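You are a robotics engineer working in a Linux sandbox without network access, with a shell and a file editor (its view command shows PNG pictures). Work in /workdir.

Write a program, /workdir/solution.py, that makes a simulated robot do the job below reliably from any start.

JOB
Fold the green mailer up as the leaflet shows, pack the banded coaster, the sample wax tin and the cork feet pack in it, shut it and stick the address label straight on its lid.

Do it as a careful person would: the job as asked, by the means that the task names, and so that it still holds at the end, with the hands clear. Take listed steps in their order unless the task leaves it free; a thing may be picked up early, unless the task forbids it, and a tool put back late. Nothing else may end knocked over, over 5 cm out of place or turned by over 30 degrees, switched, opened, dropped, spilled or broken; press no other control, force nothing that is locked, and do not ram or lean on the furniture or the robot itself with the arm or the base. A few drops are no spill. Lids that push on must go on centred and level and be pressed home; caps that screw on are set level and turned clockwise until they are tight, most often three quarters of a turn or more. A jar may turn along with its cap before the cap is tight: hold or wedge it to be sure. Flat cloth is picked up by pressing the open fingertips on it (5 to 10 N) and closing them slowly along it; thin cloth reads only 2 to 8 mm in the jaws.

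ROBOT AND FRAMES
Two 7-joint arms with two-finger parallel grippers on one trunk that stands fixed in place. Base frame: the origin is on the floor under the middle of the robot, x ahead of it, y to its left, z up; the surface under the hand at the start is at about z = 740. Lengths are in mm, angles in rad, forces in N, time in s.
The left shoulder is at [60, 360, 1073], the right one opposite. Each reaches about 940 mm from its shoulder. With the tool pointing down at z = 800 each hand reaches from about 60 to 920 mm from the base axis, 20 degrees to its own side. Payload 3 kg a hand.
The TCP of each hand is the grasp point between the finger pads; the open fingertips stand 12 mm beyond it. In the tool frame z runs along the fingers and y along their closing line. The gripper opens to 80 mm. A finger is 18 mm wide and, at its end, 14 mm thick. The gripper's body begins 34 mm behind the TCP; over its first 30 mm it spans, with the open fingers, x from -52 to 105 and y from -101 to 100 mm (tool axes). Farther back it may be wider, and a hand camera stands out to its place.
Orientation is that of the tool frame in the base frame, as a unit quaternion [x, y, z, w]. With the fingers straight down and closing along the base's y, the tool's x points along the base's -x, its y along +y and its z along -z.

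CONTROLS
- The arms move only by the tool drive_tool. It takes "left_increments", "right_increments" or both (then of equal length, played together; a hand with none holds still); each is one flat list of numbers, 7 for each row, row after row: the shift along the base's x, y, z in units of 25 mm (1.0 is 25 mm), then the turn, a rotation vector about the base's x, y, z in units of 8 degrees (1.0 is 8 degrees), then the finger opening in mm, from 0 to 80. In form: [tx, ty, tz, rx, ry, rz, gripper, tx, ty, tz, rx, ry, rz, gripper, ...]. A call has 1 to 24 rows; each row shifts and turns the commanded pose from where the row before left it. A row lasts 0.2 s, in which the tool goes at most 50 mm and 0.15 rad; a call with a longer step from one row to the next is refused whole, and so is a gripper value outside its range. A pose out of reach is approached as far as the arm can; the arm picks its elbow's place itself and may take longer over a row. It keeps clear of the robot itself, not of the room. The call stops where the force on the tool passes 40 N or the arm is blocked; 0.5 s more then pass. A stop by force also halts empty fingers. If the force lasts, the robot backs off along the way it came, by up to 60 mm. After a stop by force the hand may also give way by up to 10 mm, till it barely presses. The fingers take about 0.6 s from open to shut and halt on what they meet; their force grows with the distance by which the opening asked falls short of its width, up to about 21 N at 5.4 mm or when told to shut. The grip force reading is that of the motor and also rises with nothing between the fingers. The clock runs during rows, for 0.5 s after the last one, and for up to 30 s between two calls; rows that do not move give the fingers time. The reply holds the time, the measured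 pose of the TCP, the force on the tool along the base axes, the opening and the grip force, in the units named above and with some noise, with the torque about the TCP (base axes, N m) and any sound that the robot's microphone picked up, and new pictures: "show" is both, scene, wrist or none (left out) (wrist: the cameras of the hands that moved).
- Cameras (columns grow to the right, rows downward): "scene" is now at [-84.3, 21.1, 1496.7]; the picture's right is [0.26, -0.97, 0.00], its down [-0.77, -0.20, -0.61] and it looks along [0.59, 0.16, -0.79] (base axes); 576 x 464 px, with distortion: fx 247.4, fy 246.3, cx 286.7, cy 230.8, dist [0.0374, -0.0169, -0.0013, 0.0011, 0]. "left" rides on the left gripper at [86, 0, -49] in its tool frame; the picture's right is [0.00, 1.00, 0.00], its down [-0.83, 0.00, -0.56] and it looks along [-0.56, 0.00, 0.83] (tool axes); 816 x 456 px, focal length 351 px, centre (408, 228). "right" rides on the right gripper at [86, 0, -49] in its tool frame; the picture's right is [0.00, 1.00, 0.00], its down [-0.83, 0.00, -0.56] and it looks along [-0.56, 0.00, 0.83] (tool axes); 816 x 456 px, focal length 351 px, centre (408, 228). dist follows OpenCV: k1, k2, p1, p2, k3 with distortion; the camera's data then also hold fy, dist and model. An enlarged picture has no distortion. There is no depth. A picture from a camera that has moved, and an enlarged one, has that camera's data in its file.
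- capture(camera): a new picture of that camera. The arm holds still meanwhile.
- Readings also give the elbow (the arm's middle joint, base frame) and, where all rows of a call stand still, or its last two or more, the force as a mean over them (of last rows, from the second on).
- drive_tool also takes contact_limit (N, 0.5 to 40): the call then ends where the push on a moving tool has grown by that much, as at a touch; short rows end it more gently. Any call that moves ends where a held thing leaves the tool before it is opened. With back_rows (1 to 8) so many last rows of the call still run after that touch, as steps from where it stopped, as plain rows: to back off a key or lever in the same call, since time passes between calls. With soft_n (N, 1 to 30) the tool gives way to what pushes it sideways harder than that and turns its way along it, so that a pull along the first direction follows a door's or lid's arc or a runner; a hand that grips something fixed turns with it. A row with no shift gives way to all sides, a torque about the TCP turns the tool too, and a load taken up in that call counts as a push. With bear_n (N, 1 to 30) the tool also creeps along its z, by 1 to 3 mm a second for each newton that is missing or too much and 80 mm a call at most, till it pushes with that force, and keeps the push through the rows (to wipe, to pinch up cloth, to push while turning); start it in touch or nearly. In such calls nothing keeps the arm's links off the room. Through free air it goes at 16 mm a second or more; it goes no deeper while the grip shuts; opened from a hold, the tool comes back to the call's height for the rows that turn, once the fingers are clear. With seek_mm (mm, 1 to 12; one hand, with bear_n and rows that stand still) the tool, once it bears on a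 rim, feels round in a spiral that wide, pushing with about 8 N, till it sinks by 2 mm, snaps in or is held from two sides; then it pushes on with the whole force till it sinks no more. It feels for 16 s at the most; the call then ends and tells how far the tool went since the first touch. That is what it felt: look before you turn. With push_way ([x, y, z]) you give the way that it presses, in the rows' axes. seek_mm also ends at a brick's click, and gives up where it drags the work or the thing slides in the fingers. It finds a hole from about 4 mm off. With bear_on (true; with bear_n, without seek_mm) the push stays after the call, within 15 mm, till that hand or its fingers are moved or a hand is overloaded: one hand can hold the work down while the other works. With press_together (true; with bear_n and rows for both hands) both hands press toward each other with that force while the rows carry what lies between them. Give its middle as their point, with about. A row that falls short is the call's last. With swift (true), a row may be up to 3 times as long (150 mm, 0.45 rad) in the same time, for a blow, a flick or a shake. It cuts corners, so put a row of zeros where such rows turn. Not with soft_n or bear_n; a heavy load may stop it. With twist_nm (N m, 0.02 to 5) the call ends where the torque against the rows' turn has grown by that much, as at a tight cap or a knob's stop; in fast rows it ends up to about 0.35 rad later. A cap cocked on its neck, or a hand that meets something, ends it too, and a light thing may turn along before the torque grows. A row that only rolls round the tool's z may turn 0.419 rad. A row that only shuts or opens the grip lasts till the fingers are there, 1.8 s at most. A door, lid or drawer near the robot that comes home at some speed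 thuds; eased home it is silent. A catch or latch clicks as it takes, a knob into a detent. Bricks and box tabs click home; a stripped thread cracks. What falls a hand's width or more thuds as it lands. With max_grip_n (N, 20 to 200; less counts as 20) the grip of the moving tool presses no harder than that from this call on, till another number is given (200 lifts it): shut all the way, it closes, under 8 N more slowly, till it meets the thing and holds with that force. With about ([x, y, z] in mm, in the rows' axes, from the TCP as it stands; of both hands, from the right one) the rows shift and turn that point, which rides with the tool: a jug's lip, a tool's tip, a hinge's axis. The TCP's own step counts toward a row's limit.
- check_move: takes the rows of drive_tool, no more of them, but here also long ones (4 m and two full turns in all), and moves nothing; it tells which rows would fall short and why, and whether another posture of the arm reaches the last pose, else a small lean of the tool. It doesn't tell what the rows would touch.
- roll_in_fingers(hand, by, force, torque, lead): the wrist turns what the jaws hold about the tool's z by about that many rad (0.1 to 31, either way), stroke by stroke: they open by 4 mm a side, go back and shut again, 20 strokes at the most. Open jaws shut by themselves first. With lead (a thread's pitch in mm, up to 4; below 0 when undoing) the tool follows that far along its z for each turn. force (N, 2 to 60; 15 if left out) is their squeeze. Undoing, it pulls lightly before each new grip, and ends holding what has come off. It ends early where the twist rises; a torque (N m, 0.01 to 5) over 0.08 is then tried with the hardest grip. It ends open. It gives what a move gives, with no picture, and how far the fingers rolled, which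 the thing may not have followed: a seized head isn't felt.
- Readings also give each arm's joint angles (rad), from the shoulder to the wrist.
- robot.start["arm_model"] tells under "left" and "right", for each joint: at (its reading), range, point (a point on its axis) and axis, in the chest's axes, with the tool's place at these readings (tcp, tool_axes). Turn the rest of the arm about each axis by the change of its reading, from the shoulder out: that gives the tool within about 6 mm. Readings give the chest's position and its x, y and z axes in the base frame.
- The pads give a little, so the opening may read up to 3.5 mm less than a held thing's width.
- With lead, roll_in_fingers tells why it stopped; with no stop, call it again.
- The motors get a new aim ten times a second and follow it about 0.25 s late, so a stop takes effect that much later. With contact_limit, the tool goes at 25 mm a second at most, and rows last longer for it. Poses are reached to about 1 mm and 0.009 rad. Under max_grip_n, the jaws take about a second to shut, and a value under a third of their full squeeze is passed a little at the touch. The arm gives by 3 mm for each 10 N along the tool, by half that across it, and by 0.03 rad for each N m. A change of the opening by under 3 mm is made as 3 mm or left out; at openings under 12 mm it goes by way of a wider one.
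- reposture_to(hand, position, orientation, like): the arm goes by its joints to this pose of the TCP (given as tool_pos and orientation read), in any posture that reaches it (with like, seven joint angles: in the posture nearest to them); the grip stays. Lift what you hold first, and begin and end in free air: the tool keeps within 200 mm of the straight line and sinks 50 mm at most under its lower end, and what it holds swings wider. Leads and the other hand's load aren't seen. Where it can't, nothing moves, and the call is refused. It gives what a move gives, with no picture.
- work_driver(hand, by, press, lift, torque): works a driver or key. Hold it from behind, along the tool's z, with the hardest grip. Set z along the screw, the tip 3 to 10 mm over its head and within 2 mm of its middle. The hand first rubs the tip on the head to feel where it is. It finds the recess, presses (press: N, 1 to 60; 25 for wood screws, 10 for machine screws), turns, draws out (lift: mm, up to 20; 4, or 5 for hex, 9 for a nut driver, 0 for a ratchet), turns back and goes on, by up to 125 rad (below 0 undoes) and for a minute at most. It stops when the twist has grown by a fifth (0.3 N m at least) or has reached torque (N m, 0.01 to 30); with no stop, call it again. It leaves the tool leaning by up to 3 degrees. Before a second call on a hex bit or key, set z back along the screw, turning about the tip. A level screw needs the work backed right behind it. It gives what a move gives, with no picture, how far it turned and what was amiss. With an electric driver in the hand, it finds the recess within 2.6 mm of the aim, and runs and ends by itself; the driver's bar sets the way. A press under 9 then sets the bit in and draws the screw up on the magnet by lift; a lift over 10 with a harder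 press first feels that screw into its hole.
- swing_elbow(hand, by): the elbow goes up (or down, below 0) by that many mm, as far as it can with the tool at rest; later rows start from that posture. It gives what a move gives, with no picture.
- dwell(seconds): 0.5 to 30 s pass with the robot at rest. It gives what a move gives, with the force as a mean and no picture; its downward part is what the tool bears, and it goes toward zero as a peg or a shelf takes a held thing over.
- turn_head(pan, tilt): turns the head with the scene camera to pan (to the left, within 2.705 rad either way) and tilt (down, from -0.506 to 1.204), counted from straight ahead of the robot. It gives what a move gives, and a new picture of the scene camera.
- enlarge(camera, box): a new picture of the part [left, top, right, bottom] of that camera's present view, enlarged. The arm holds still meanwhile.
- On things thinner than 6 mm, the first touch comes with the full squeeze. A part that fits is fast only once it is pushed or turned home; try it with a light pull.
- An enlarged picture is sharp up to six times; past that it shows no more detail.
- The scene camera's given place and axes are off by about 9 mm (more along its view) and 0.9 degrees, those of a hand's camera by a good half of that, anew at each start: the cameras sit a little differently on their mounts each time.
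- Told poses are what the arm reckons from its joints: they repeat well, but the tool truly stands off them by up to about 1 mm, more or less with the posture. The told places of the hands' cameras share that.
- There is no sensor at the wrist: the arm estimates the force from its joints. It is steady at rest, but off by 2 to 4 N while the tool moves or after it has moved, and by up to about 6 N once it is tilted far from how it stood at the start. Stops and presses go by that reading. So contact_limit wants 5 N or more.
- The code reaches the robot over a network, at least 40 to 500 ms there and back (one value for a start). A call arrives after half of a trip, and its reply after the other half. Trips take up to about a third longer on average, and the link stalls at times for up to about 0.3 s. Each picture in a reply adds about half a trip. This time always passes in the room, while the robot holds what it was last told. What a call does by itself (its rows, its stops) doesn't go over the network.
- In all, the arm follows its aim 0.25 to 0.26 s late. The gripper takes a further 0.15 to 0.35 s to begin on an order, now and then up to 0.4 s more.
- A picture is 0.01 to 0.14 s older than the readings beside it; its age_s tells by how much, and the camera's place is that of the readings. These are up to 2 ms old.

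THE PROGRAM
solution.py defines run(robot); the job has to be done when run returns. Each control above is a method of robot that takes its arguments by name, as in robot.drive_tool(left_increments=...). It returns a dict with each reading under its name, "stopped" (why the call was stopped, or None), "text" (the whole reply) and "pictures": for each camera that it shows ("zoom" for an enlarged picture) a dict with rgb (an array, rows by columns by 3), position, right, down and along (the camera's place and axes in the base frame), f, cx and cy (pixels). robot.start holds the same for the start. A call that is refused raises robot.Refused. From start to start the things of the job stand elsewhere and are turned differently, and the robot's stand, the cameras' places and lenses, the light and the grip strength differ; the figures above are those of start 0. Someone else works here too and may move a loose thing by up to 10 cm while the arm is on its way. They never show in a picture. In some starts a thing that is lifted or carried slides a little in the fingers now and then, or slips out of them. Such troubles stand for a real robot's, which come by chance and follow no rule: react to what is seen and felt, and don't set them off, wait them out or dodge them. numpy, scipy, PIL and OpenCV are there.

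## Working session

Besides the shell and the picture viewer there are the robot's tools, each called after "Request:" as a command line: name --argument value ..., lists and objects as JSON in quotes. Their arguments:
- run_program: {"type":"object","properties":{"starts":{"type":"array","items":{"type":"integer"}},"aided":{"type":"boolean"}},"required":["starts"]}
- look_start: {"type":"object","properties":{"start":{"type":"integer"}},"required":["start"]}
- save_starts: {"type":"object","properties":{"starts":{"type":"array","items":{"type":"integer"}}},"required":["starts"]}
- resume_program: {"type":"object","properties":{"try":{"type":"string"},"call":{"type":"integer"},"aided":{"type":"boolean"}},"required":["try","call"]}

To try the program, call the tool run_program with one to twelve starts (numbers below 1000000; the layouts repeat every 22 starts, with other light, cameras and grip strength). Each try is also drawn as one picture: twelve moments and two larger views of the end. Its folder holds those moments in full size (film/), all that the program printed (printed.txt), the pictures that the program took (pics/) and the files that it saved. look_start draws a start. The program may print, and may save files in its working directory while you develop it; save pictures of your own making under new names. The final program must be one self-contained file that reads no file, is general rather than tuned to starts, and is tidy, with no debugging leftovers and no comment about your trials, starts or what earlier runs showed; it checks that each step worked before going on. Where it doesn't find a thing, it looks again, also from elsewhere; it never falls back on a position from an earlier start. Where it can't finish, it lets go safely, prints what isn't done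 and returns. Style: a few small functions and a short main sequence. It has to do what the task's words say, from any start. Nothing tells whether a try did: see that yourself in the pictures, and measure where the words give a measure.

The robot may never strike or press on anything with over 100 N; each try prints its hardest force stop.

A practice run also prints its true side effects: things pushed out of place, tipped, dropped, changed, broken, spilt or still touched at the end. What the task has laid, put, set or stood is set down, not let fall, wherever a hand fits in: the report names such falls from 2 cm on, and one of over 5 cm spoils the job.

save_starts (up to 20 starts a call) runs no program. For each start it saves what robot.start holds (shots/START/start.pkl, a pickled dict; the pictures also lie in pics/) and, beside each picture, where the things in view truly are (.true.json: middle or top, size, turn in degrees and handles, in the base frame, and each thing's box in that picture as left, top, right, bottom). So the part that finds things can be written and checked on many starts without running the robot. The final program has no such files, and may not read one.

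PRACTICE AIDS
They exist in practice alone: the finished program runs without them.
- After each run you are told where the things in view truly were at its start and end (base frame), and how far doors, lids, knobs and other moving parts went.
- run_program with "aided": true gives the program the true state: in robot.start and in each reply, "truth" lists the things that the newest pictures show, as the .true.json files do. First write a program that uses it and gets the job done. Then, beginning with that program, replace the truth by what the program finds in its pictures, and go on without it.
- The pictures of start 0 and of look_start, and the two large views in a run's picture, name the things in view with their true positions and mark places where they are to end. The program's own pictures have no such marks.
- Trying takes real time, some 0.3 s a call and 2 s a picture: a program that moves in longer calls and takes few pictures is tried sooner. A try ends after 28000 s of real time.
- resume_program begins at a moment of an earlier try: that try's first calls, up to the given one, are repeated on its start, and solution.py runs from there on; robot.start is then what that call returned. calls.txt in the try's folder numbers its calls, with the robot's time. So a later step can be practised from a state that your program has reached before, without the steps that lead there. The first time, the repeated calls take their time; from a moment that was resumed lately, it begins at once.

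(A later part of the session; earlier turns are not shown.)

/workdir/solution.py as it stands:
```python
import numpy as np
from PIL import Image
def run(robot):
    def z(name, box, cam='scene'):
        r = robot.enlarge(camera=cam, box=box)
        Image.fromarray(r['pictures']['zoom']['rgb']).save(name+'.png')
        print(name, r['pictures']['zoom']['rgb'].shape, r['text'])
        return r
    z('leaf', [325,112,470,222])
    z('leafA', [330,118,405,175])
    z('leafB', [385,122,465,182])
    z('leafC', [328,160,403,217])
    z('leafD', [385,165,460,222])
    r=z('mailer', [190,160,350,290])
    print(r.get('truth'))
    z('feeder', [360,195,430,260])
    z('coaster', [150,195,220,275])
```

Request:
run_program --starts '[1]' --aided true

```text
start 1: the program ran to its end; ended at 2 s after 8 calls; force stops 0; side effects: none; picture: runs/002_start1/film.png
truly, at the start (base frame, mm): green mailer middle [410.0, 85.0, 741.0], turned -99.0 degrees; banded coaster middle [322.0, 318.0, 791.0], turned -90.0 degrees; green mailer inside top [414.0, 84.0, 743.0], turned -99.0 degrees; sample wax tin middle [341.0, 425.0, 748.0], turned -175.0 degrees; cork feet pack middle [503.0, 432.0, 748.0], turned 126.0 degrees; address label middle [426.0, -325.0, 815.0], turned -77.0 degrees; green mailer left inner wall middle [443.0, 292.0, 741.0], turned to 0.0 degrees (shut 90.0, open 0.0); green mailer left wall top middle [437.0, 257.0, 741.0], turned to 0.0 degrees (shut 90.0, open 0.0); coaster stand middle [322.0, 318.0, 748.0], turned -80.0 degrees; green mailer tuck flap middle [693.0, 40.0, 741.0], turned to -0.0 degrees (shut 90.0, open 0.0); green mailer right lid wing middle [584.0, -61.0, 741.0], turned to 0.0 degrees (shut 90.0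, open 0.0); green mailer left outer wall middle [432.0, 220.0, 741.0], turned to 0.0 degrees (shut 90.0, open 0.0); green mailer lid middle [601.0, 55.0, 741.0], turned to -0.0 degrees (shut 90.0, open 0.0); green mailer left front ear middle [335.0, 227.0, 741.0], turned to -0.0 degrees (shut 90.0, open 0.0); green mailer left back ear middle [525.0, 197.0, 741.0], turned to 0.0 degrees (shut 90.0, open 0.0); mailer leaflet middle [650.0, -335.0, 873.0], turned -94.0 degrees
truly, at the end (base frame, mm): green mailer middle [410.0, 85.0, 741.0], turned -99.0 degrees; banded coaster middle [322.0, 318.0, 791.0], turned -90.0 degrees; green mailer inside top [414.0, 84.0, 743.0], turned -99.0 degrees; sample wax tin middle [341.0, 425.0, 748.0], turned -175.0 degrees; cork feet pack middle [503.0, 432.0, 748.0], turned 126.0 degrees; address label middle [426.0, -325.0, 815.0], turned -77.0 degrees; green mailer left inner wall middle [443.0, 292.0, 741.0], turned to 0.0 degrees (shut 90.0, open 0.0); green mailer left wall top middle [437.0, 257.0, 741.0], turned to 0.0 degrees (shut 90.0, open 0.0); coaster stand middle [322.0, 318.0, 748.0], turned -80.0 degrees; green mailer tuck flap middle [693.0, 40.0, 741.0], turned to -0.0 degrees (shut 90.0, open 0.0); green mailer right lid wing middle [584.0, -61.0, 741.0], turned to 0.0 degrees (shut 90.0, open 0.0); green mailer left outer wall middle [432.0, 220.0, 741.0], turned to 0.0 degrees (shut 90.0, open 0.0); green mailer lid middle [601.0, 55.0, 741.0], turned to -0.0 degrees (shut 90.0, open 0.0); green mailer left front ear middle [335.0, 227.0, 741.0], turned to -0.0 degrees (shut 90.0, open 0.0); green mailer left back ear middle [525.0, 197.0, 741.0], turned to 0.0 degrees (shut 90.0, open 0.0); mailer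 leaflet middle [650.0, -335.0, 873.0], turned -94.0 degrees
truly, parts that move: green mailer left inner wall turns from 90 (shut) to 0 (open) degrees: 0 at the start, 0 to 0 on the way, 0 at the end; green mailer left wall top turns from 90 (shut) to 0 (open) degrees: 0 at the start, 0 to 0 on the way, 0 at the end; green mailer tuck flap turns from 90 (shut) to 0 (open) degrees: -0 at the start, -0 to -0 on the way, -0 at the end; green mailer right lid wing turns from 90 (shut) to 0 (open) degrees: 0 at the start, 0 to 0 on the way, 0 at the end; green mailer left outer wall turns from 90 (shut) to 0 (open) degrees: 0 at the start, 0 to 0 on the way, 0 at the end; green mailer lid turns from 90 (shut) to 0 (open) degrees: -0 at the start, -0 to -0 on the way, -0 at the end; green mailer left front ear turns from 90 (shut) to 0 (open) degrees: -0 at the start, -0 to -0 on the way, -0 at the end; green mailer left back ear turns from 90 (shut) to 0 (open) degrees: 0 at the start, 0 to 0 on the way, 0 at the end
 425.0, 748.0], 'size': [44.0, 44.0, 16.0], 'yaw': -175.0, 'tilt': 0, 'foot_top_z': [740.0, 756.0]}, {'name': 'cork feet pack', 'centre': [503.0, 432.0, 748.0], 'size': [70.0, 36.0, 16.0], 'yaw': 126.0, 'tilt': 0, 'foot_top_z': [740.0, 756.0]}, {'name': 'address label', 'centre': [426.0, -325.0, 815.0], 'size': [76.0, 114.0, 0.0], 'yaw': -77.0, 'tilt': 0, 'foot_top_z': [814.0, 816.0]}, {'name': 'green mailer left inner wall', 'centre': [443.0, 292.0, 741.0], 'handles': [[447.0, 317.0, 741.0]], 'moves': 'turns', 'axis': [0.99, -0.16, 0.0], 'pivot': [438.0, 260.0, 741.0], 'now': 0.0, 'shut_open': [90.0, 0.0]}, {'name': 'green mailer left wall top', 'centre': [437.0, 257.0, 741.0], 'moves': 'turns', 'axis': [0.99, -0.16, 0.0], 'pivot': [437.0, 253.0, 741.0], 'now':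 0.0, 'shut_open': [90.0, 0.0]}, {'name': 'coaster stand', 'centre': [322.0, 318.0, 748.0], 'size': [60.0, 80.0, 16.0], 'yaw': -80.0, 'tilt': 0, 'foot_top_z': [740.0, 756.0]}, {'name': 'green mailer tuck flap', 'centre': [693.0, 40.0, 741.0], 'handles': [[714.0, 37.0, 741.0]], 'moves': 'turns', 'axis': [-0.16, -0.99, 0.0], 'pivot': [663.0, 45.0, 741.0], 'now': -0.0, 'shut_open': [90.0, 0.0]}, {'name': 'green mailer right lid wing', 'centre': [584.0, -61.0, 741.0], 'handles': [[593.0, -88.0, 741.0]], 'moves': 'turns', 'axis': [-0.99, 0.16, 0.0], 'pivot': [585.0, -36.0, 741.0], 'now': 0.0, 'shut_open': [90.0, 0.0]}, {'name': 'green mailer left outer wall', 'centre': [432.0, 220.0, 741.0], 'moves': 'turns', 'axis': [0.99, -0.16, 0.0], 'pivot': [426.0, 187.0, 741.0], 'now': 0.0, 'shut_open': [90.0, 0.0]}, {'name': 'green mailer lid', 'centre': [601.0, 55.0, 741.0], 'moves': 'turns', 'axis': [-0.16, -0.99, 0.0], 'pivot': [540.0, 64.0, 741.0], 'now': -0.0, 'shut_open': [90.0, 0.0]}, {'name': 'green mailer left front ear', 'centre': [335.0, 227.0, 741.0], 'handles': [[343.0, 249.0, 741.0]], 'moves': 'turns', 'axis': [0.99, -0.16, 0.0], 'pivot': [329.0, 199.0, 741.0], 'now': -0.0, 'shut_open': [90.0, 0.0]}, {'name': 'green mailer left back ear', 'centre': [525.0, 197.0, 741.0], 'handles': [[525.0, 221.0, 741.0]], 'moves': 'turns', 'axis': [0.99, -0.16, 0.0], 'pivot': [523.0, 168.0, 741.0], 'now': 0.0, 'shut_open': [90.0, 0.0]}, {'name': 'mailer leaflet', 'centre': [650.0, -335.0, 873.0], 'size': [420.0, 193.0, 265.0], 'yaw': -94.0, 'tilt': 0, 'foot_top_z': [740.0, 1005.0]}]
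feeder (461, 576, 3) 7.08 times; it has an f, cx and cy of its own
coaster (461, 576, 3) 5.75 times; it has an f, cx and cy of its own
```

```bash
cd /workdir; ls -R runs/002_start1; cat runs/002_start1/calls.txt; cd runs/002_start1; python3 -c "
from PIL import Image
W=Image.new('RGB',(576*2,464*2))
for i,n in enumerate('ABCD'):
    W.paste(Image.open(f'leaf{n}.png'),((i%2)*576,(i//2)*464))
W=W.resize((576*3,464*3),Image.LANCZOS)
W.save('../../pics/leaf.png')
W=Image.new('RGB',(576*2,464*2))
for i,n in enumerate(['leaf','mailer','feeder','coaster']):
    W.paste(Image.open(f'{n}.png'),((i%2)*576,(i//2)*464))
W.save('../../pics/oth.png')
"
```

```text
runs/002_start1:
calls.txt
coaster.png
feeder.png
film
film.png
leaf.png
leafA.png
leafB.png
leafC.png
leafD.png
mailer.png
pics
printed.txt
solution.py

runs/002_start1/film:
00_0s.png
01_0s.png
02_0s.png
03_0s.png
04_0s.png
05_0s.png
06_2s.png
07_2s.png
08_2s.png
09_2s.png
10_2s.png
11_2s.png

runs/002_start1/pics:
000_left.json
000_left.png
000_right.json
000_right.png
000_scene.json
000_scene.png
001_zoom.json
001_zoom.png
002_zoom.json
002_zoom.png
003_zoom.json
003_zoom.png
004_zoom.json
004_zoom.png
005_zoom.json
005_zoom.png
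006_zoom.json
006_zoom.png
007_zoom.json
007_zoom.png
008_zoom.json
008_zoom.png
1 0.1 s enlarge
2 0.3 s enlarge
3 0.6 s enlarge
4 0.8 s enlarge
5 1.0 s enlarge
6 1.3 s enlarge
7 1.5 s enlarge
8 1.8 s enlarge
```

View /workdir/pics/leaf.png

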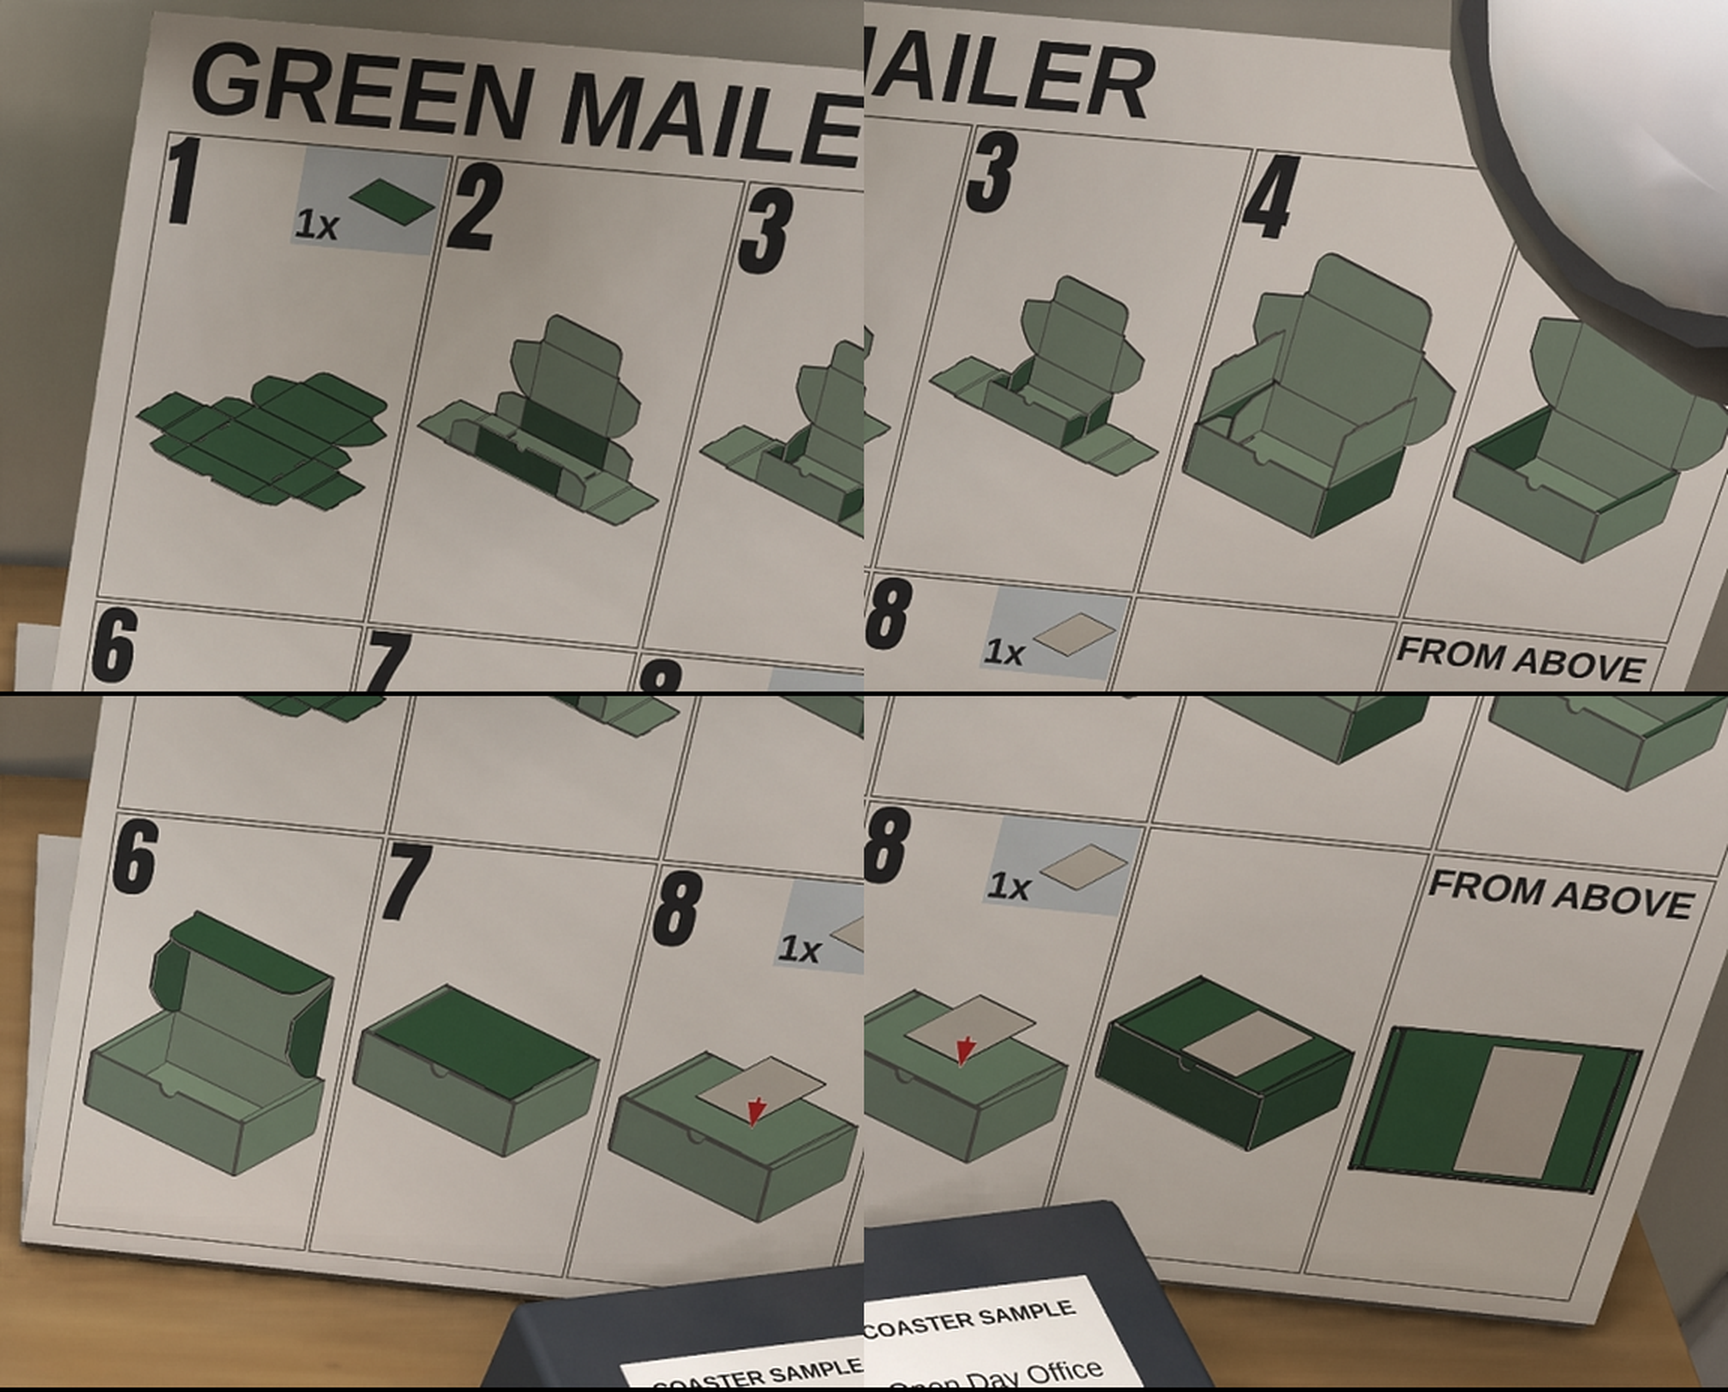

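View /workdir/pics/oth.png

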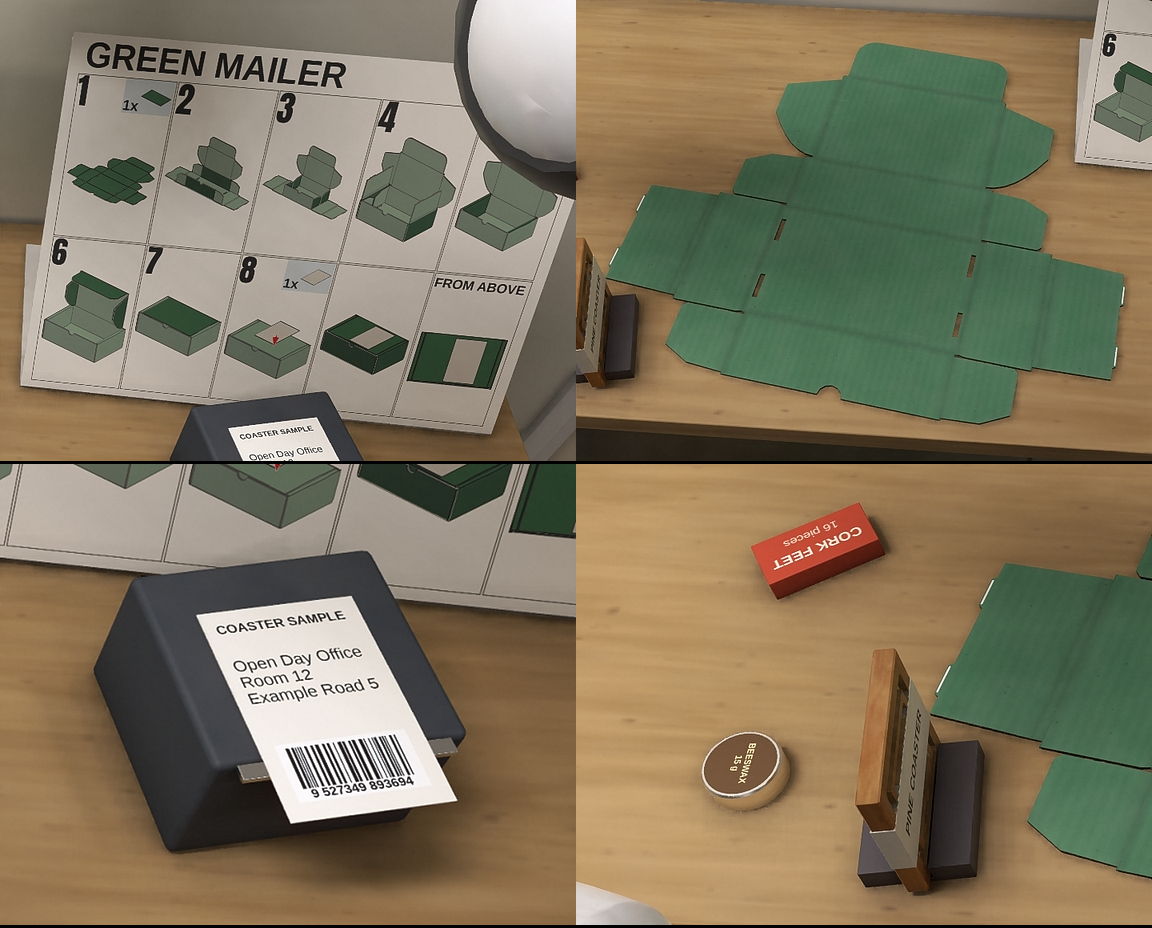

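```bash
mkdir -p /workdir/dev; cd /workdir; cat > dev/lib0.py <<'EOF'
import numpy as np, cv2, pickle
from scipy.spatial.transform import Rotation as Rot
from PIL import Image
np.set_printoptions(precision=1, suppress=True, linewidth=160)
def V(*a): return np.array(a, float)
def unit(v): v=np.asarray(v,float); return v/np.linalg.norm(v)
def frame(z, x):
    z=unit(z); x=np.asarray(x,float); x=unit(x-z*(x@z)); return np.column_stack([x,np.cross(z,x),z])
def rot(axis, deg): return Rot.from_rotvec(unit(axis)*np.radians(deg)).as_matrix()
DOWN=frame([0,0,-1],[-1,0,0])
class Rig:
    def __init__(s, robot):
        s.robot=robot; s.r=robot.start; s.grip={h:float(np.clip(s.r[h+'_grip_width'],0,80)) for h in('left','right')}
        s.n=0; s.things={}
        s.note(s.r)
    def note(s,r):
        s.r=r
        t=r.get('truth')
        if t:
            if isinstance(t,dict): t=t.get('things',[])
            for x in t: s.things[x['name']]=dict(x,t=r['time'])
        return r
    def pose(s,h): return V(*s.r[h+'_tool_pos']), Rot.from_quat(s.r[h+'_orientation']).as_matrix()
    def force(s,h): return V(*s.r[h+'_contact_force'])
    def rows(s,h,way,step,turn):
        p,R=s.pose(h); g=s.grip[h]; out=[]
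        for w in way:
            q=p if w[0] is None else np.asarray(w[0],float); Q=R if len(w)<2 or w[1] is None else w[1]
            g=g if len(w)<3 or w[2] is None else w[2]
            rv=Rot.from_matrix(Q@R.T).as_rotvec()
            n=max(1,int(np.ceil(max(np.linalg.norm(q-p)/step,np.linalg.norm(rv)/turn))))
            out+=[[*((q-p)/n/25),*(np.degrees(rv)/n/8),g]]*n
            p,R=q,Q
        s.grip[h]=g
        return out
    def go(s,left=None,right=None,step=45,turn=0.14,show=None,**kw):
        rows={h:s.rows(h,w,step,turn) for h,w in(('left',left),('right',right)) if w}
        n=max(map(len,rows.values()))
        for h in rows: rows[h]+=[[0]*6+[s.grip[h]]]*(n-len(rows[h]))
        for i in range(0,n,24):
            a={h+'_increments':[float(x) for r in rows[h][i:i+24] for x in r] for h in rows}
            if show and i+24>=n: a['show']=show
            r=s.note(s.robot.drive_tool(**a,**kw))
            if r['stopped']: print('STOP',r['stopped']); break
        return r
    def snap(s,cam,name=None,box=None):
        r=s.note(s.robot.enlarge(camera=cam,box=box) if box else s.robot.capture(camera=cam))
        pic=r['pictures']['zoom' if box else cam]
        if name:
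            Image.fromarray(pic['rgb']).save(name+'.png'); pickle.dump(pic,open(name+'.pkl','wb'))
        return pic
    def angles(s):
        return {k.replace('green mailer ',''):v['now'] for k,v in s.things.items() if 'now' in v and v['t']==s.r['time']}
    def say(s,tag,h):
        p,R=s.pose(h); print(tag,h,'t',s.r['time'],'p',p,'F',s.force(h),'g',s.r[h+'_grip_width'])
def cam_pose(eye, at, up_hint):
    """tool pose that puts hand camera at eye looking at `at`; picture down ~ up_hint"""
    a=unit(np.asarray(at,float)-eye); C=frame(a,np.cross(up_hint,a))  # columns right, down, along
    T=np.column_stack([V(0,1,0),unit([-0.827,0,-0.563]),unit([-0.563,0,0.827])])
    R=C@T.T
    return np.asarray(eye,float)-R@V(86,0,-49),R
def mailer_frame(rig):
    t=rig.things['green mailer']; M=rot([0,0,1],t['yaw']); c=V(t['centre'][0],t['centre'][1],740)
    return c,M
EOF
cat > dev/mk.sh <<'EOF'
#!/bin/bash
# usage: mk.sh files...
cat "$@" > /workdir/solution.py
EOF
chmod +x dev/mk.sh
cat > dev/e1.py <<'EOF'
def run(robot):
    g=Rig(robot)
    c,M=mailer_frame(g)
    W=lambda *a: c+M@V(*a)
    p,R=cam_pose(W(0,90,420),W(0,90,0),V(1,0,0))
    print(p,R)
    g.go(left=[(V(350,450,1100),DOWN)],right=[(p,R)]); g.say('a','right')
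    g.snap('right','top')
    k=0
    for y in (0,152,304):
        for x in (136,408):
            g.snap('right',f'top{k}',[x,y,x+272,y+152]); k+=1
            print(g.angles())
    pickle.dump(g.things,open('things.pkl','wb'))
    # look at the left gripper from the side
    g.go(left=[(V(450,250,900),DOWN,0)]); g.say('b','left')
    p,R=cam_pose(V(450,-30,930),V(450,250,930),V(0,0,1))
    g.go(right=[(V(450,-150,1100),None),(p,R)]); g.say('c','right')
    g.snap('right','side'); g.snap('right','sidez',[308,170,508,330]); 
    g.go(left=[(V(450,250,900),rot([0,0,1],90)@DOWN,0)]); g.say('b','left')
    g.snap('right','front'); g.snap('right','frontz',[308,170,508,330]); 
    g.go(left=[(None,None,80)]*4); g.say('b','left')
    g.snap('right','fronto',[308,170,508,330]); 
EOF
dev/mk.sh dev/lib0.py dev/e1.py
```

```text
(no output)
```

Request:
run_program --starts '[1]' --aided true

```text
start 1: the program crashed; ended at 2 s after 2 calls; force stops 0; side effects: none; picture: runs/003_start1/film.png
truly, at the start (base frame, mm): green mailer middle [410.0, 85.0, 741.0], turned -99.0 degrees; banded coaster middle [322.0, 318.0, 791.0], turned -90.0 degrees; green mailer inside top [414.0, 84.0, 743.0], turned -99.0 degrees; sample wax tin middle [341.0, 425.0, 748.0], turned -175.0 degrees; cork feet pack middle [503.0, 432.0, 748.0], turned 126.0 degrees; address label middle [426.0, -325.0, 815.0], turned -77.0 degrees; green mailer left inner wall middle [443.0, 292.0, 741.0], turned to 0.0 degrees (shut 90.0, open 0.0); green mailer left wall top middle [437.0, 257.0, 741.0], turned to 0.0 degrees (shut 90.0, open 0.0); coaster stand middle [322.0, 318.0, 748.0], turned -80.0 degrees; green mailer tuck flap middle [693.0, 40.0, 741.0], turned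 to -0.0 degrees (shut 90.0, open 0.0); green mailer right lid wing middle [584.0, -61.0, 741.0], turned to 0.0 degrees (shut 90.0, open 0.0); green mailer left outer wall middle [432.0, 220.0, 741.0], turned to 0.0 degrees (shut 90.0, open 0.0); green mailer lid middle [601.0, 55.0, 741.0], turned to -0.0 degrees (shut 90.0, open 0.0); green mailer left front ear middle [335.0, 227.0, 741.0], turned to -0.0 degrees (shut 90.0, open 0.0); green mailer left back ear middle [525.0, 197.0, 741.0], turned to 0.0 degrees (shut 90.0, open 0.0); mailer leaflet middle [650.0, -335.0, 873.0], turned -94.0 degrees
truly, at the end (base frame, mm): green mailer middle [410.0, 85.0, 741.0], turned -99.0 degrees; banded coaster middle [322.0, 318.0, 791.0], turned -90.0 degrees; green mailer inside top [414.0, 84.0, 743.0], turned -99.0 degrees; sample wax tin middle [341.0, 425.0, 748.0], turned -175.0 degrees; cork feet pack middle [503.0, 432.0, 748.0], turned 126.0 degrees; address label middle [426.0, -325.0, 815.0], turned -77.0 degrees; green mailer back wall middle [507.0, 70.0, 741.0], turned to -0.0 degrees (shut 90.0, open 0.0); green mailer lid middle [601.0, 55.0, 741.0], turned to -0.0 degrees (shut 90.0, open 0.0); green mailer left lid wing middle [620.0, 170.0, 741.0], turned to 0.0 degrees (shut 90.0, open 0.0); green mailer left back ear middle [525.0, 197.0, 741.0], turned to 0.0 degrees (shut 90.0, open 0.0); green mailer right lid wing middle [584.0, -61.0, 741.0], turned to 0.0 degrees (shut 90.0, open 0.0); green mailer right back ear middle [485.0, -57.0, 741.0], turned to 0.0 degrees (shut 90.0, open 0.0); green mailer tuck flap middle [693.0, 40.0, 741.0], turned to -0.0 degrees (shut 90.0, open 0.0); coaster stand middle [322.0, 318.0, 748.0], turned -80.0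 degrees; green mailer left outer wall middle [432.0, 220.0, 741.0], turned to 0.0 degrees (shut 90.0, open 0.0); green mailer right outer wall middle [389.0, -50.0, 741.0], turned to 0.0 degrees (shut 90.0, open 0.0)
truly, parts that move: green mailer left inner wall turns from 90 (shut) to 0 (open) degrees: 0 at the start, 0 to 0 on the way, 0 at the end; green mailer left wall top turns from 90 (shut) to 0 (open) degrees: 0 at the start, 0 to 0 on the way, 0 at the end; green mailer tuck flap turns from 90 (shut) to 0 (open) degrees: -0 at the start, -0 to -0 on the way, -0 at the end; green mailer right lid wing turns from 90 (shut) to 0 (open) degrees: 0 at the start, 0 to 0 on the way, 0 at the end; green mailer left outer wall turns from 90 (shut) to 0 (open) degrees: 0 at the start, 0 to 0 on the way, 0 at the end; green mailer lid turns from 90 (shut) to 0 (open) degrees: -0 at the start, -0 to -0 on the way, -0 at the end; green mailer left front ear turns from 90 (shut) to 0 (open) degrees: -0 at the start, -0 to -0 on the way, -0 at the end; green mailer left back ear turns from 90 (shut) to 0 (open) degrees: 0 at the start, 0 to 0 on the way, 0 at the end
[ 542.4   70.9 1071.1] [[-0.8  0.  -0.6]
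 [ 0.   1.   0. ]
 [ 0.6  0.  -0.8]]
a right t 1.7 p [ 542.6   71.  1071.5] F [-1.1  1.7  3.7] g 80.0
Traceback (most recent call last):
  File "solution.py", line 72, in run
    g.snap('right','top')
    ~~~~~~^^^^^^^^^^^^^^^
  File "solution.py", line 47, in snap
    r=s.note(s.robot.enlarge(camera=cam,box=box) if box else s.robot.capture(camera=cam))
  File "solution.py", line 21, in note
    for x in t: s.things[x['name']]=dict(x,t=r['time'])
                                             ~^^^^^^^^
KeyError: 'time'
```

```bash
cd /workdir; cat runs/003*/printed.txt
```

```text
[ 542.4   70.9 1071.1] [[-0.8  0.  -0.6]
 [ 0.   1.   0. ]
 [ 0.6  0.  -0.8]]
a right t 1.7 p [ 542.6   71.  1071.5] F [-1.1  1.7  3.7] g 80.0
Traceback (most recent call last):
  File "solution.py", line 72, in run
    g.snap('right','top')
    ~~~~~~^^^^^^^^^^^^^^^
  File "solution.py", line 47, in snap
    r=s.note(s.robot.enlarge(camera=cam,box=box) if box else s.robot.capture(camera=cam))
  File "solution.py", line 21, in note
    for x in t: s.things[x['name']]=dict(x,t=r['time'])
                                             ~^^^^^^^^
KeyError: 'time'
```

```bash
cd /workdir; python3 - <<'EOF'
s=open('dev/lib0.py').read()
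s=s.replace("""        s.r=r
        t=r.get('truth')""","""        if 'time' in r: s.r=r; s.n+=1
        t=r.get('truth')""").replace("dict(x,t=r['time'])","dict(x,t=s.n)").replace("v['t']==s.r['time']","v['t']==s.n")
open('dev/lib0.py','w').write(s)
EOF
dev/mk.sh dev/lib0.py dev/e1.py
```

```text
(no output)
```

Request:
run_program --starts '[1]' --aided true

```text
start 1: the program ran to its end; ended at 17 s after 17 calls; force stops 0; side effects: none; picture: runs/004_start1/film.png
truly, at the start (base frame, mm): green mailer middle [410.0, 85.0, 741.0], turned -99.0 degrees; banded coaster middle [322.0, 318.0, 791.0], turned -90.0 degrees; green mailer inside top [414.0, 84.0, 743.0], turned -99.0 degrees; sample wax tin middle [341.0, 425.0, 748.0], turned -175.0 degrees; cork feet pack middle [503.0, 432.0, 748.0], turned 126.0 degrees; address label middle [426.0, -325.0, 815.0], turned -77.0 degrees; green mailer left inner wall middle [443.0, 292.0, 741.0], turned to 0.0 degrees (shut 90.0, open 0.0); green mailer left wall top middle [437.0, 257.0, 741.0], turned to 0.0 degrees (shut 90.0, open 0.0); coaster stand middle [322.0, 318.0, 748.0], turned -80.0 degrees; green mailer tuck flap middle [693.0, 40.0, 741.0], turned to -0.0 degrees (shut 90.0, open 0.0); green mailer right lid wing middle [584.0, -61.0, 741.0], turned to 0.0 degrees (shut 90.0, open 0.0); green mailer left outer wall middle [432.0, 220.0, 741.0], turned to 0.0 degrees (shut 90.0, open 0.0); green mailer lid middle [601.0, 55.0, 741.0], turned to -0.0 degrees (shut 90.0, open 0.0); green mailer left front ear middle [335.0, 227.0, 741.0], turned to -0.0 degrees (shut 90.0, open 0.0); green mailer left back ear middle [525.0, 197.0, 741.0], turned to 0.0 degrees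 (shut 90.0, open 0.0); mailer leaflet middle [650.0, -335.0, 873.0], turned -94.0 degrees
truly, at the end (base frame, mm): green mailer middle [410.0, 85.0, 741.0], turned -99.0 degrees; banded coaster middle [322.0, 318.0, 791.0], turned -90.0 degrees; green mailer inside top [414.0, 84.0, 743.0], turned -99.0 degrees; sample wax tin middle [341.0, 425.0, 748.0], turned -175.0 degrees; cork feet pack middle [503.0, 432.0, 748.0], turned 126.0 degrees; address label middle [426.0, -325.0, 815.0], turned -77.0 degrees; green mailer left wall top middle [437.0, 257.0, 741.0], turned to 0.0 degrees (shut 90.0, open 0.0); green mailer left outer wall middle [432.0, 220.0, 741.0], turned to 0.0 degrees (shut 90.0, open 0.0); green mailer left inner wall middle [443.0, 292.0, 741.0], turned to 0.0 degrees (shut 90.0, open 0.0); green mailer left back ear middle [525.0, 197.0, 741.0], turned to 0.0 degrees (shut 90.0, open 0.0); green mailer left front ear middle [335.0, 227.0, 741.0], turned to -0.0 degrees (shut 90.0, open 0.0); coaster stand middle [322.0, 318.0, 748.0], turned -80.0 degrees; green mailer back wall middle [507.0, 70.0, 741.0], turned to -0.0 degrees (shut 90.0, open 0.0); green mailer left lid wing middle [620.0, 170.0, 741.0], turned to 0.0 degrees (shut 90.0, open 0.0); green mailer front wall middle [314.0, 100.0, 741.0], turned to 0.0 degrees (shut 90.0, open 0.0); green mailer right back ear middle [485.0, -57.0, 741.0], turned to 0.0 degrees (shut 90.0, open 0.0)
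truly, parts that move: green mailer left inner wall turns from 90 (shut) to 0 (open) degrees: 0 at the start, 0 to 0 on the way, 0 at the end; green mailer left wall top turns from 90 (shut) to 0 (open) degrees: 0 at the start, 0 to 0 on the way, 0 at the end; green mailer tuck flap turns from 90 (shut) to 0 (open) degrees: -0 at the start, -0 to -0 on the way, -0 at the end; green mailer right lid wing turns from 90 (shut) to 0 (open) degrees: 0 at the start, 0 to 0 on the way, 0 at the end; green mailer left outer wall turns from 90 (shut) to 0 (open) degrees: 0 at the start, 0 to 0 on the way, 0 at the end; green mailer lid turns from 90 (shut) to 0 (open) degrees: -0 at the start, -0 to -0 on the way, -0 at the end; green mailer left front ear turns from 90 (shut) to 0 (open) degrees: -0 at the start, -0 to -0 on the way, -0 at the end; green mailer left back ear turns from 90 (shut) to 0 (open) degrees: 0 at the start, 0 to 0 on the way, 0 at the end
[ 542.4   70.9 1071.1] [[-0.8  0.  -0.6]
 [ 0.   1.   0. ]
 [ 0.6  0.  -0.8]]
a right t 1.7 p [ 542.6   71.  1071.5] F [-1.1  1.7  3.7] g 80.0
{'tuck flap': -0.0, 'right lid wing': 0.0, 'left outer wall': 0.0, 'lid': -0.0, 'left back ear': 0.0, 'back wall': -0.0, 'left lid wing': 0.0, 'right back ear': 0.0, 'right outer wall': 0.0}
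{'tuck flap': -0.0, 'right lid wing': 0.0, 'left outer wall': 0.0, 'lid': -0.0, 'left back ear': 0.0, 'back wall': -0.0, 'left lid wing': 0.0, 'right back ear': 0.0, 'right outer wall': 0.0}
{'tuck flap': -0.0, 'right lid wing': 0.0, 'left outer wall': 0.0, 'lid': -0.0, 'left back ear': 0.0, 'back wall': -0.0, 'left lid wing': 0.0, 'right back ear': 0.0, 'right outer wall': 0.0}
{'tuck flap': -0.0, 'right lid wing': 0.0, 'left outer wall': 0.0, 'lid': -0.0, 'left back ear': 0.0, 'back wall': -0.0, 'left lid wing': 0.0, 'right back ear': 0.0, 'right outer wall': 0.0}
{'tuck flap': -0.0, 'right lid wing': 0.0, 'left outer wall': 0.0, 'lid': -0.0, 'left back ear': 0.0, 'back wall': -0.0, 'left lid wing': 0.0, 'right back ear': 0.0, 'right outer wall': 0.0}
{'tuck flap': -0.0, 'right lid wing': 0.0, 'left outer wall': 0.0, 'lid': -0.0, 'left back ear': 0.0, 'back wall': -0.0, 'left lid wing': 0.0, 'right back ear': 0.0, 'right outer wall': 0.0}
b left t 5.9 p [448.8 249.4 900.1] F [-0.3  0.7 -0.6] g 0.0
c right t 10.7 p [449.9  58.4 974.4] F [-1.2  0.1  1.3] g 80.0
b left t 14.3 p [450.2 250.  900.1] F [ 0.   0.4 -0.5] g 0.0
b left t 16.9 p [450.1 249.9 900.1] F [ 0.   0.5 -0.5] g 79.7
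```

```bash
cd /workdir/runs/004*; python3 -c "
from PIL import Image
ims=[Image.open(n+'.png') for n in ['top','side','sidez','front','frontz','fronto']]
print([i.size for i in ims])
W=Image.new('RGB',(816*2,660*2+456))
W.paste(ims[0],(0,0));W.paste(ims[1],(816,0))
W.paste(ims[2],(0,456));W.paste(ims[4],(816,456));W.paste(ims[3],(0,456+660));W.paste(ims[5],(816,456+660))
W.save('../../pics/a.png')"
```

```text
[(816, 456), (816, 456), (816, 456), (816, 456), (816, 456), (816, 456)]
```

View /workdir/pics/a.png

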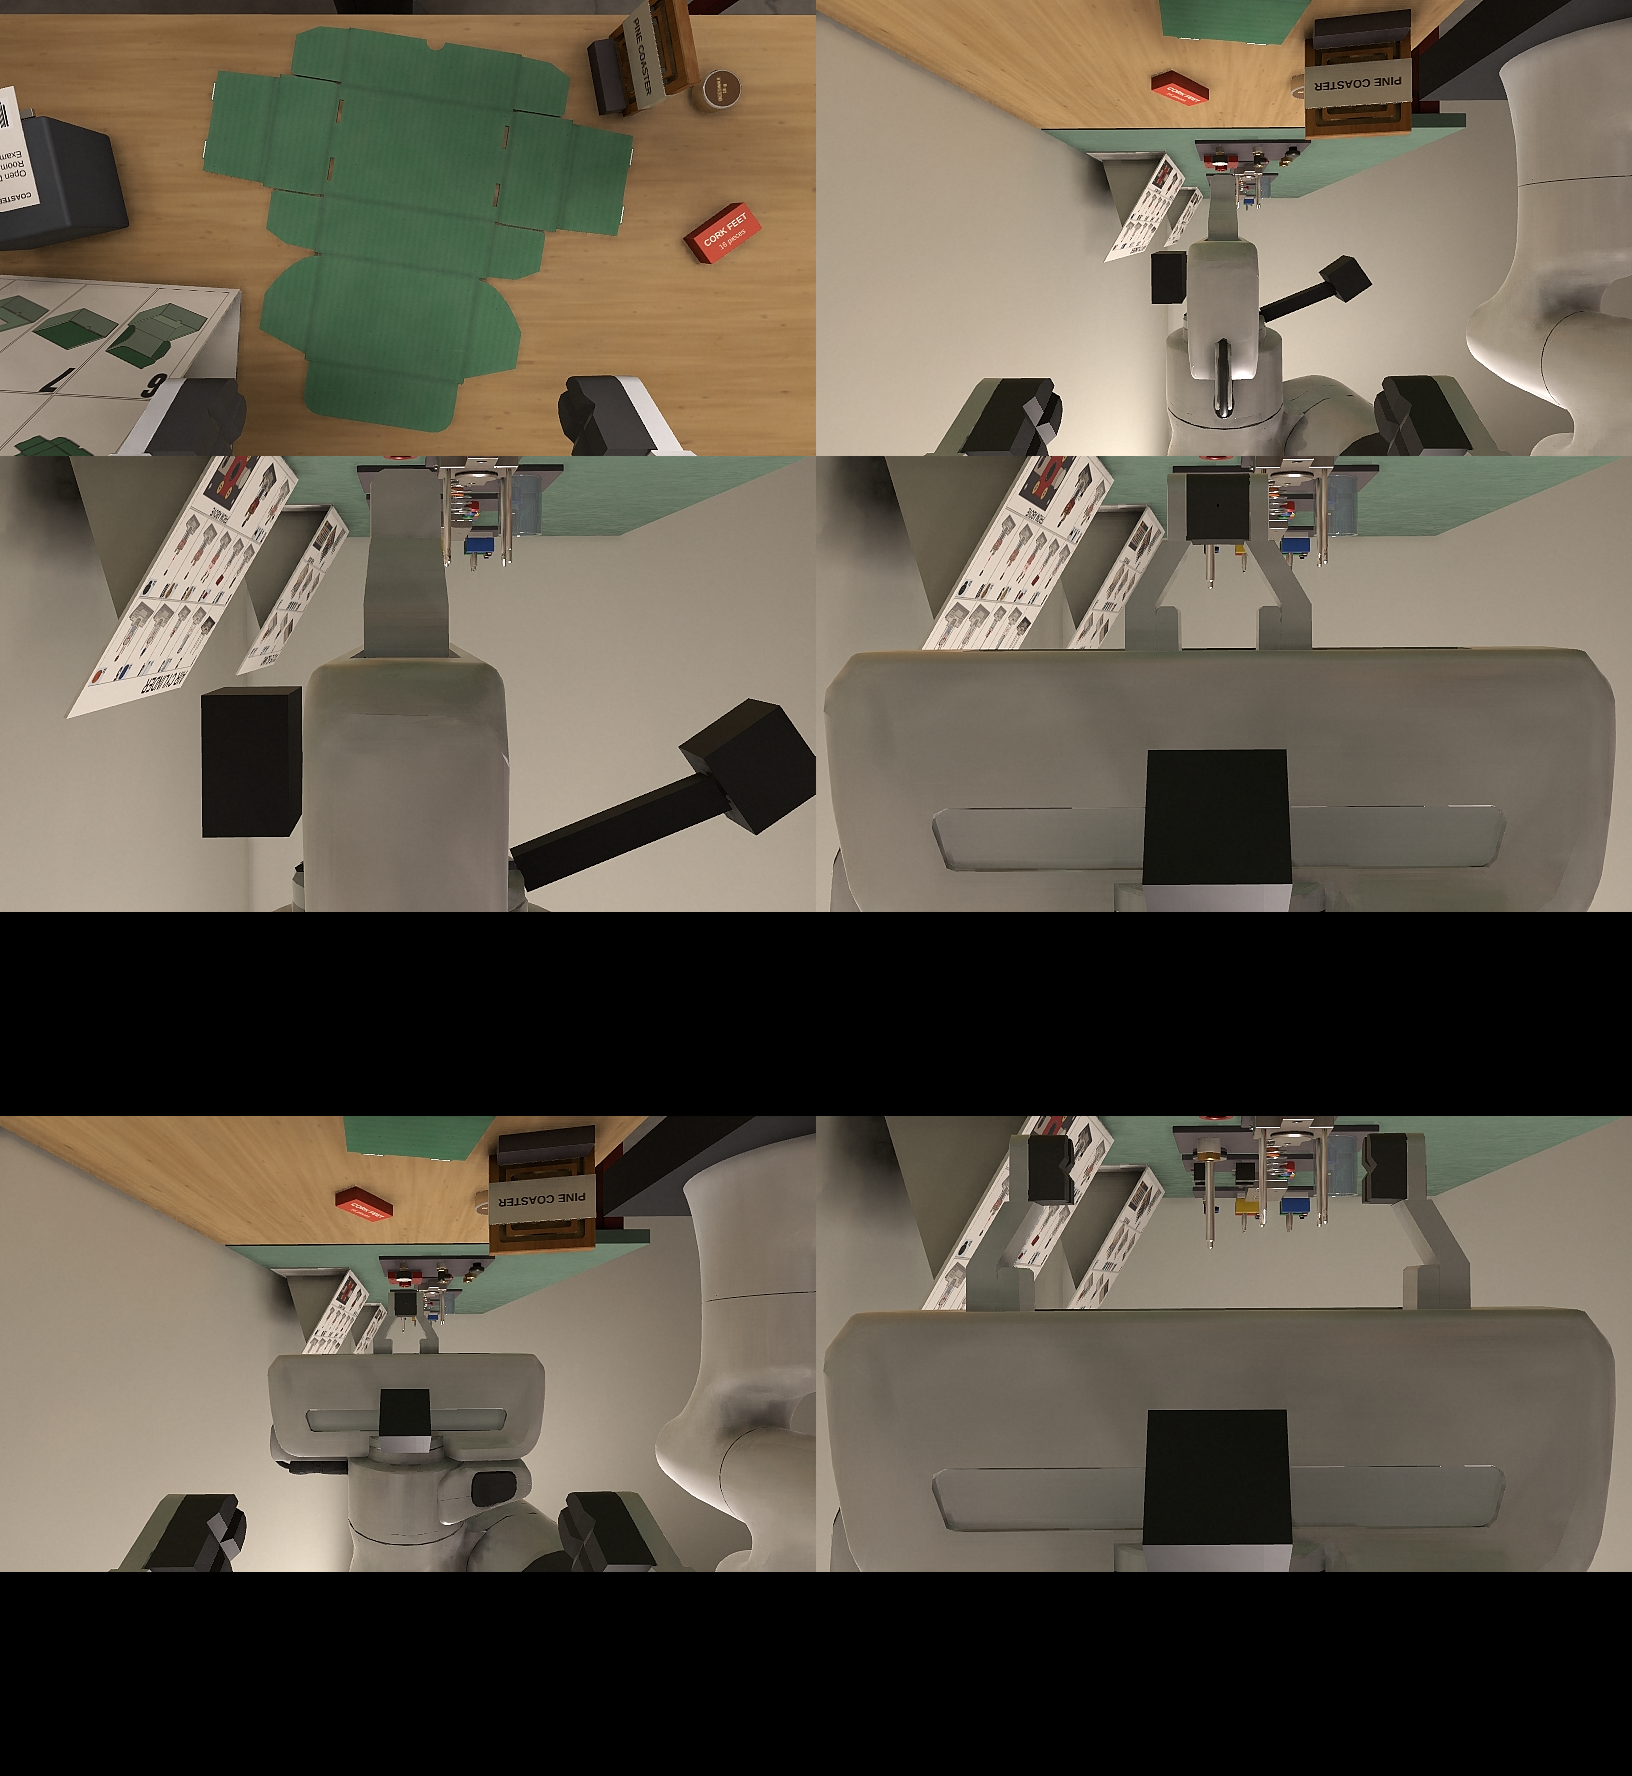

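```bash
cd /workdir/runs/004*; cat > /workdir/dev/rect.py <<'EOF'
import numpy as np, cv2, pickle
def project(pic,P):
    d=P-pic['position']; z=d@pic['along']
    return np.stack([pic['cx']+pic['f']*(d@pic['right'])/z, pic['cy']+pic.get('fy',pic['f'])*(d@pic['down'])/z],-1)
def rectify(pic,o,ex,ey,xs,ys):
    X,Y=np.meshgrid(xs,ys); P=o+X[...,None]*ex+Y[...,None]*ey
    uv=project(pic,P).astype(np.float32)
    return cv2.remap(pic['rgb'],uv[...,0]-0.5,uv[...,1]-0.5,cv2.INTER_CUBIC)
EOF
python3 - <<'EOF'
import sys; sys.path.insert(0,'/workdir/dev')
from rect import *
a=np.radians(-99); ex=np.array([np.cos(a),np.sin(a),0]); ey=np.array([-np.sin(a),np.cos(a),0])
xs=np.arange(-260,260,1/3); ys=np.arange(330,-150,-1/3)
out=rectify(pickle.load(open('top.pkl','rb')),np.array([410,85,743.]),ex,ey,xs,ys)
for k in range(6):
    im=rectify(pickle.load(open(f'top{k}.pkl','rb')),np.array([410,85,743.]),ex,ey,xs,ys)
    m=cv2.erode((im.sum(2)>0).astype(np.uint8),np.ones((5,5)))>0
    out[m]=im[m]
out=np.clip(out*1.5,0,255).astype(np.uint8)
for x in range(-250,251,50):
    cv2.line(out,((x+260)*3,0),((x+260)*3,15),(255,255,255)); cv2.putText(out,str(x),((x+260)*3,30),0,0.5,(255,255,255))
for y in range(-150,331,50):
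    cv2.line(out,(0,(330-y)*3),(15,(330-y)*3),(255,255,255)); cv2.putText(out,str(y),(16,(330-y)*3),0,0.5,(255,255,255))
cv2.imwrite('/workdir/pics/rect.png',out[...,::-1])
T=pickle.load(open('things.pkl','rb'))
for n,t in T.items():
    if 'pivot' in t:
        f=lambda p:np.round([(np.array(p)-[410,85,0])@ex,(np.array(p)-[410,85,0])@ey],1)
        print(n,f(t['pivot']),f(t['centre']),[f(h) for h in t.get('handles',[])])
EOF
```

```text
green mailer left inner wall [-177.2    0.3] [-2.096e+02  2.000e-01] [array([-234.9,    0.3])]
green mailer left wall top [-170.2    0.4] [-174.1   -0.2] []
green mailer tuck flap [-1.000e-01  2.561e+02] [2.000e-01 2.866e+02] [array([-1.000e-01,  3.078e+02])]
green mailer right lid wing [ 92.1 191.8] [117.  194.7] [array([142.2, 207.8])]
green mailer left outer wall [-103.2   -0.2] [-136.8    0.6] []
green mailer lid [  0.4 131.7] [ -0.2 193.3] []
green mailer left front ear [-99.9 -97.8] [-128.5  -96.3] [array([-151.5,  -91.8])]
green mailer left back ear [-99.7  98.6] [-128.6   96.1] [array([-152.3,   92.3])]
green mailer back wall [ 0.  63.8] [-0.4 98.2] []
green mailer left lid wing [-92.2 191.9] [-116.8  194.1] [array([-142.2,  207.3])]
green mailer right back ear [99.8 98.8] [128.5  96.3] [array([152.3,  93. ])]
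green mailer right outer wall [103.2   0.2] [136.6   0.4] []
```

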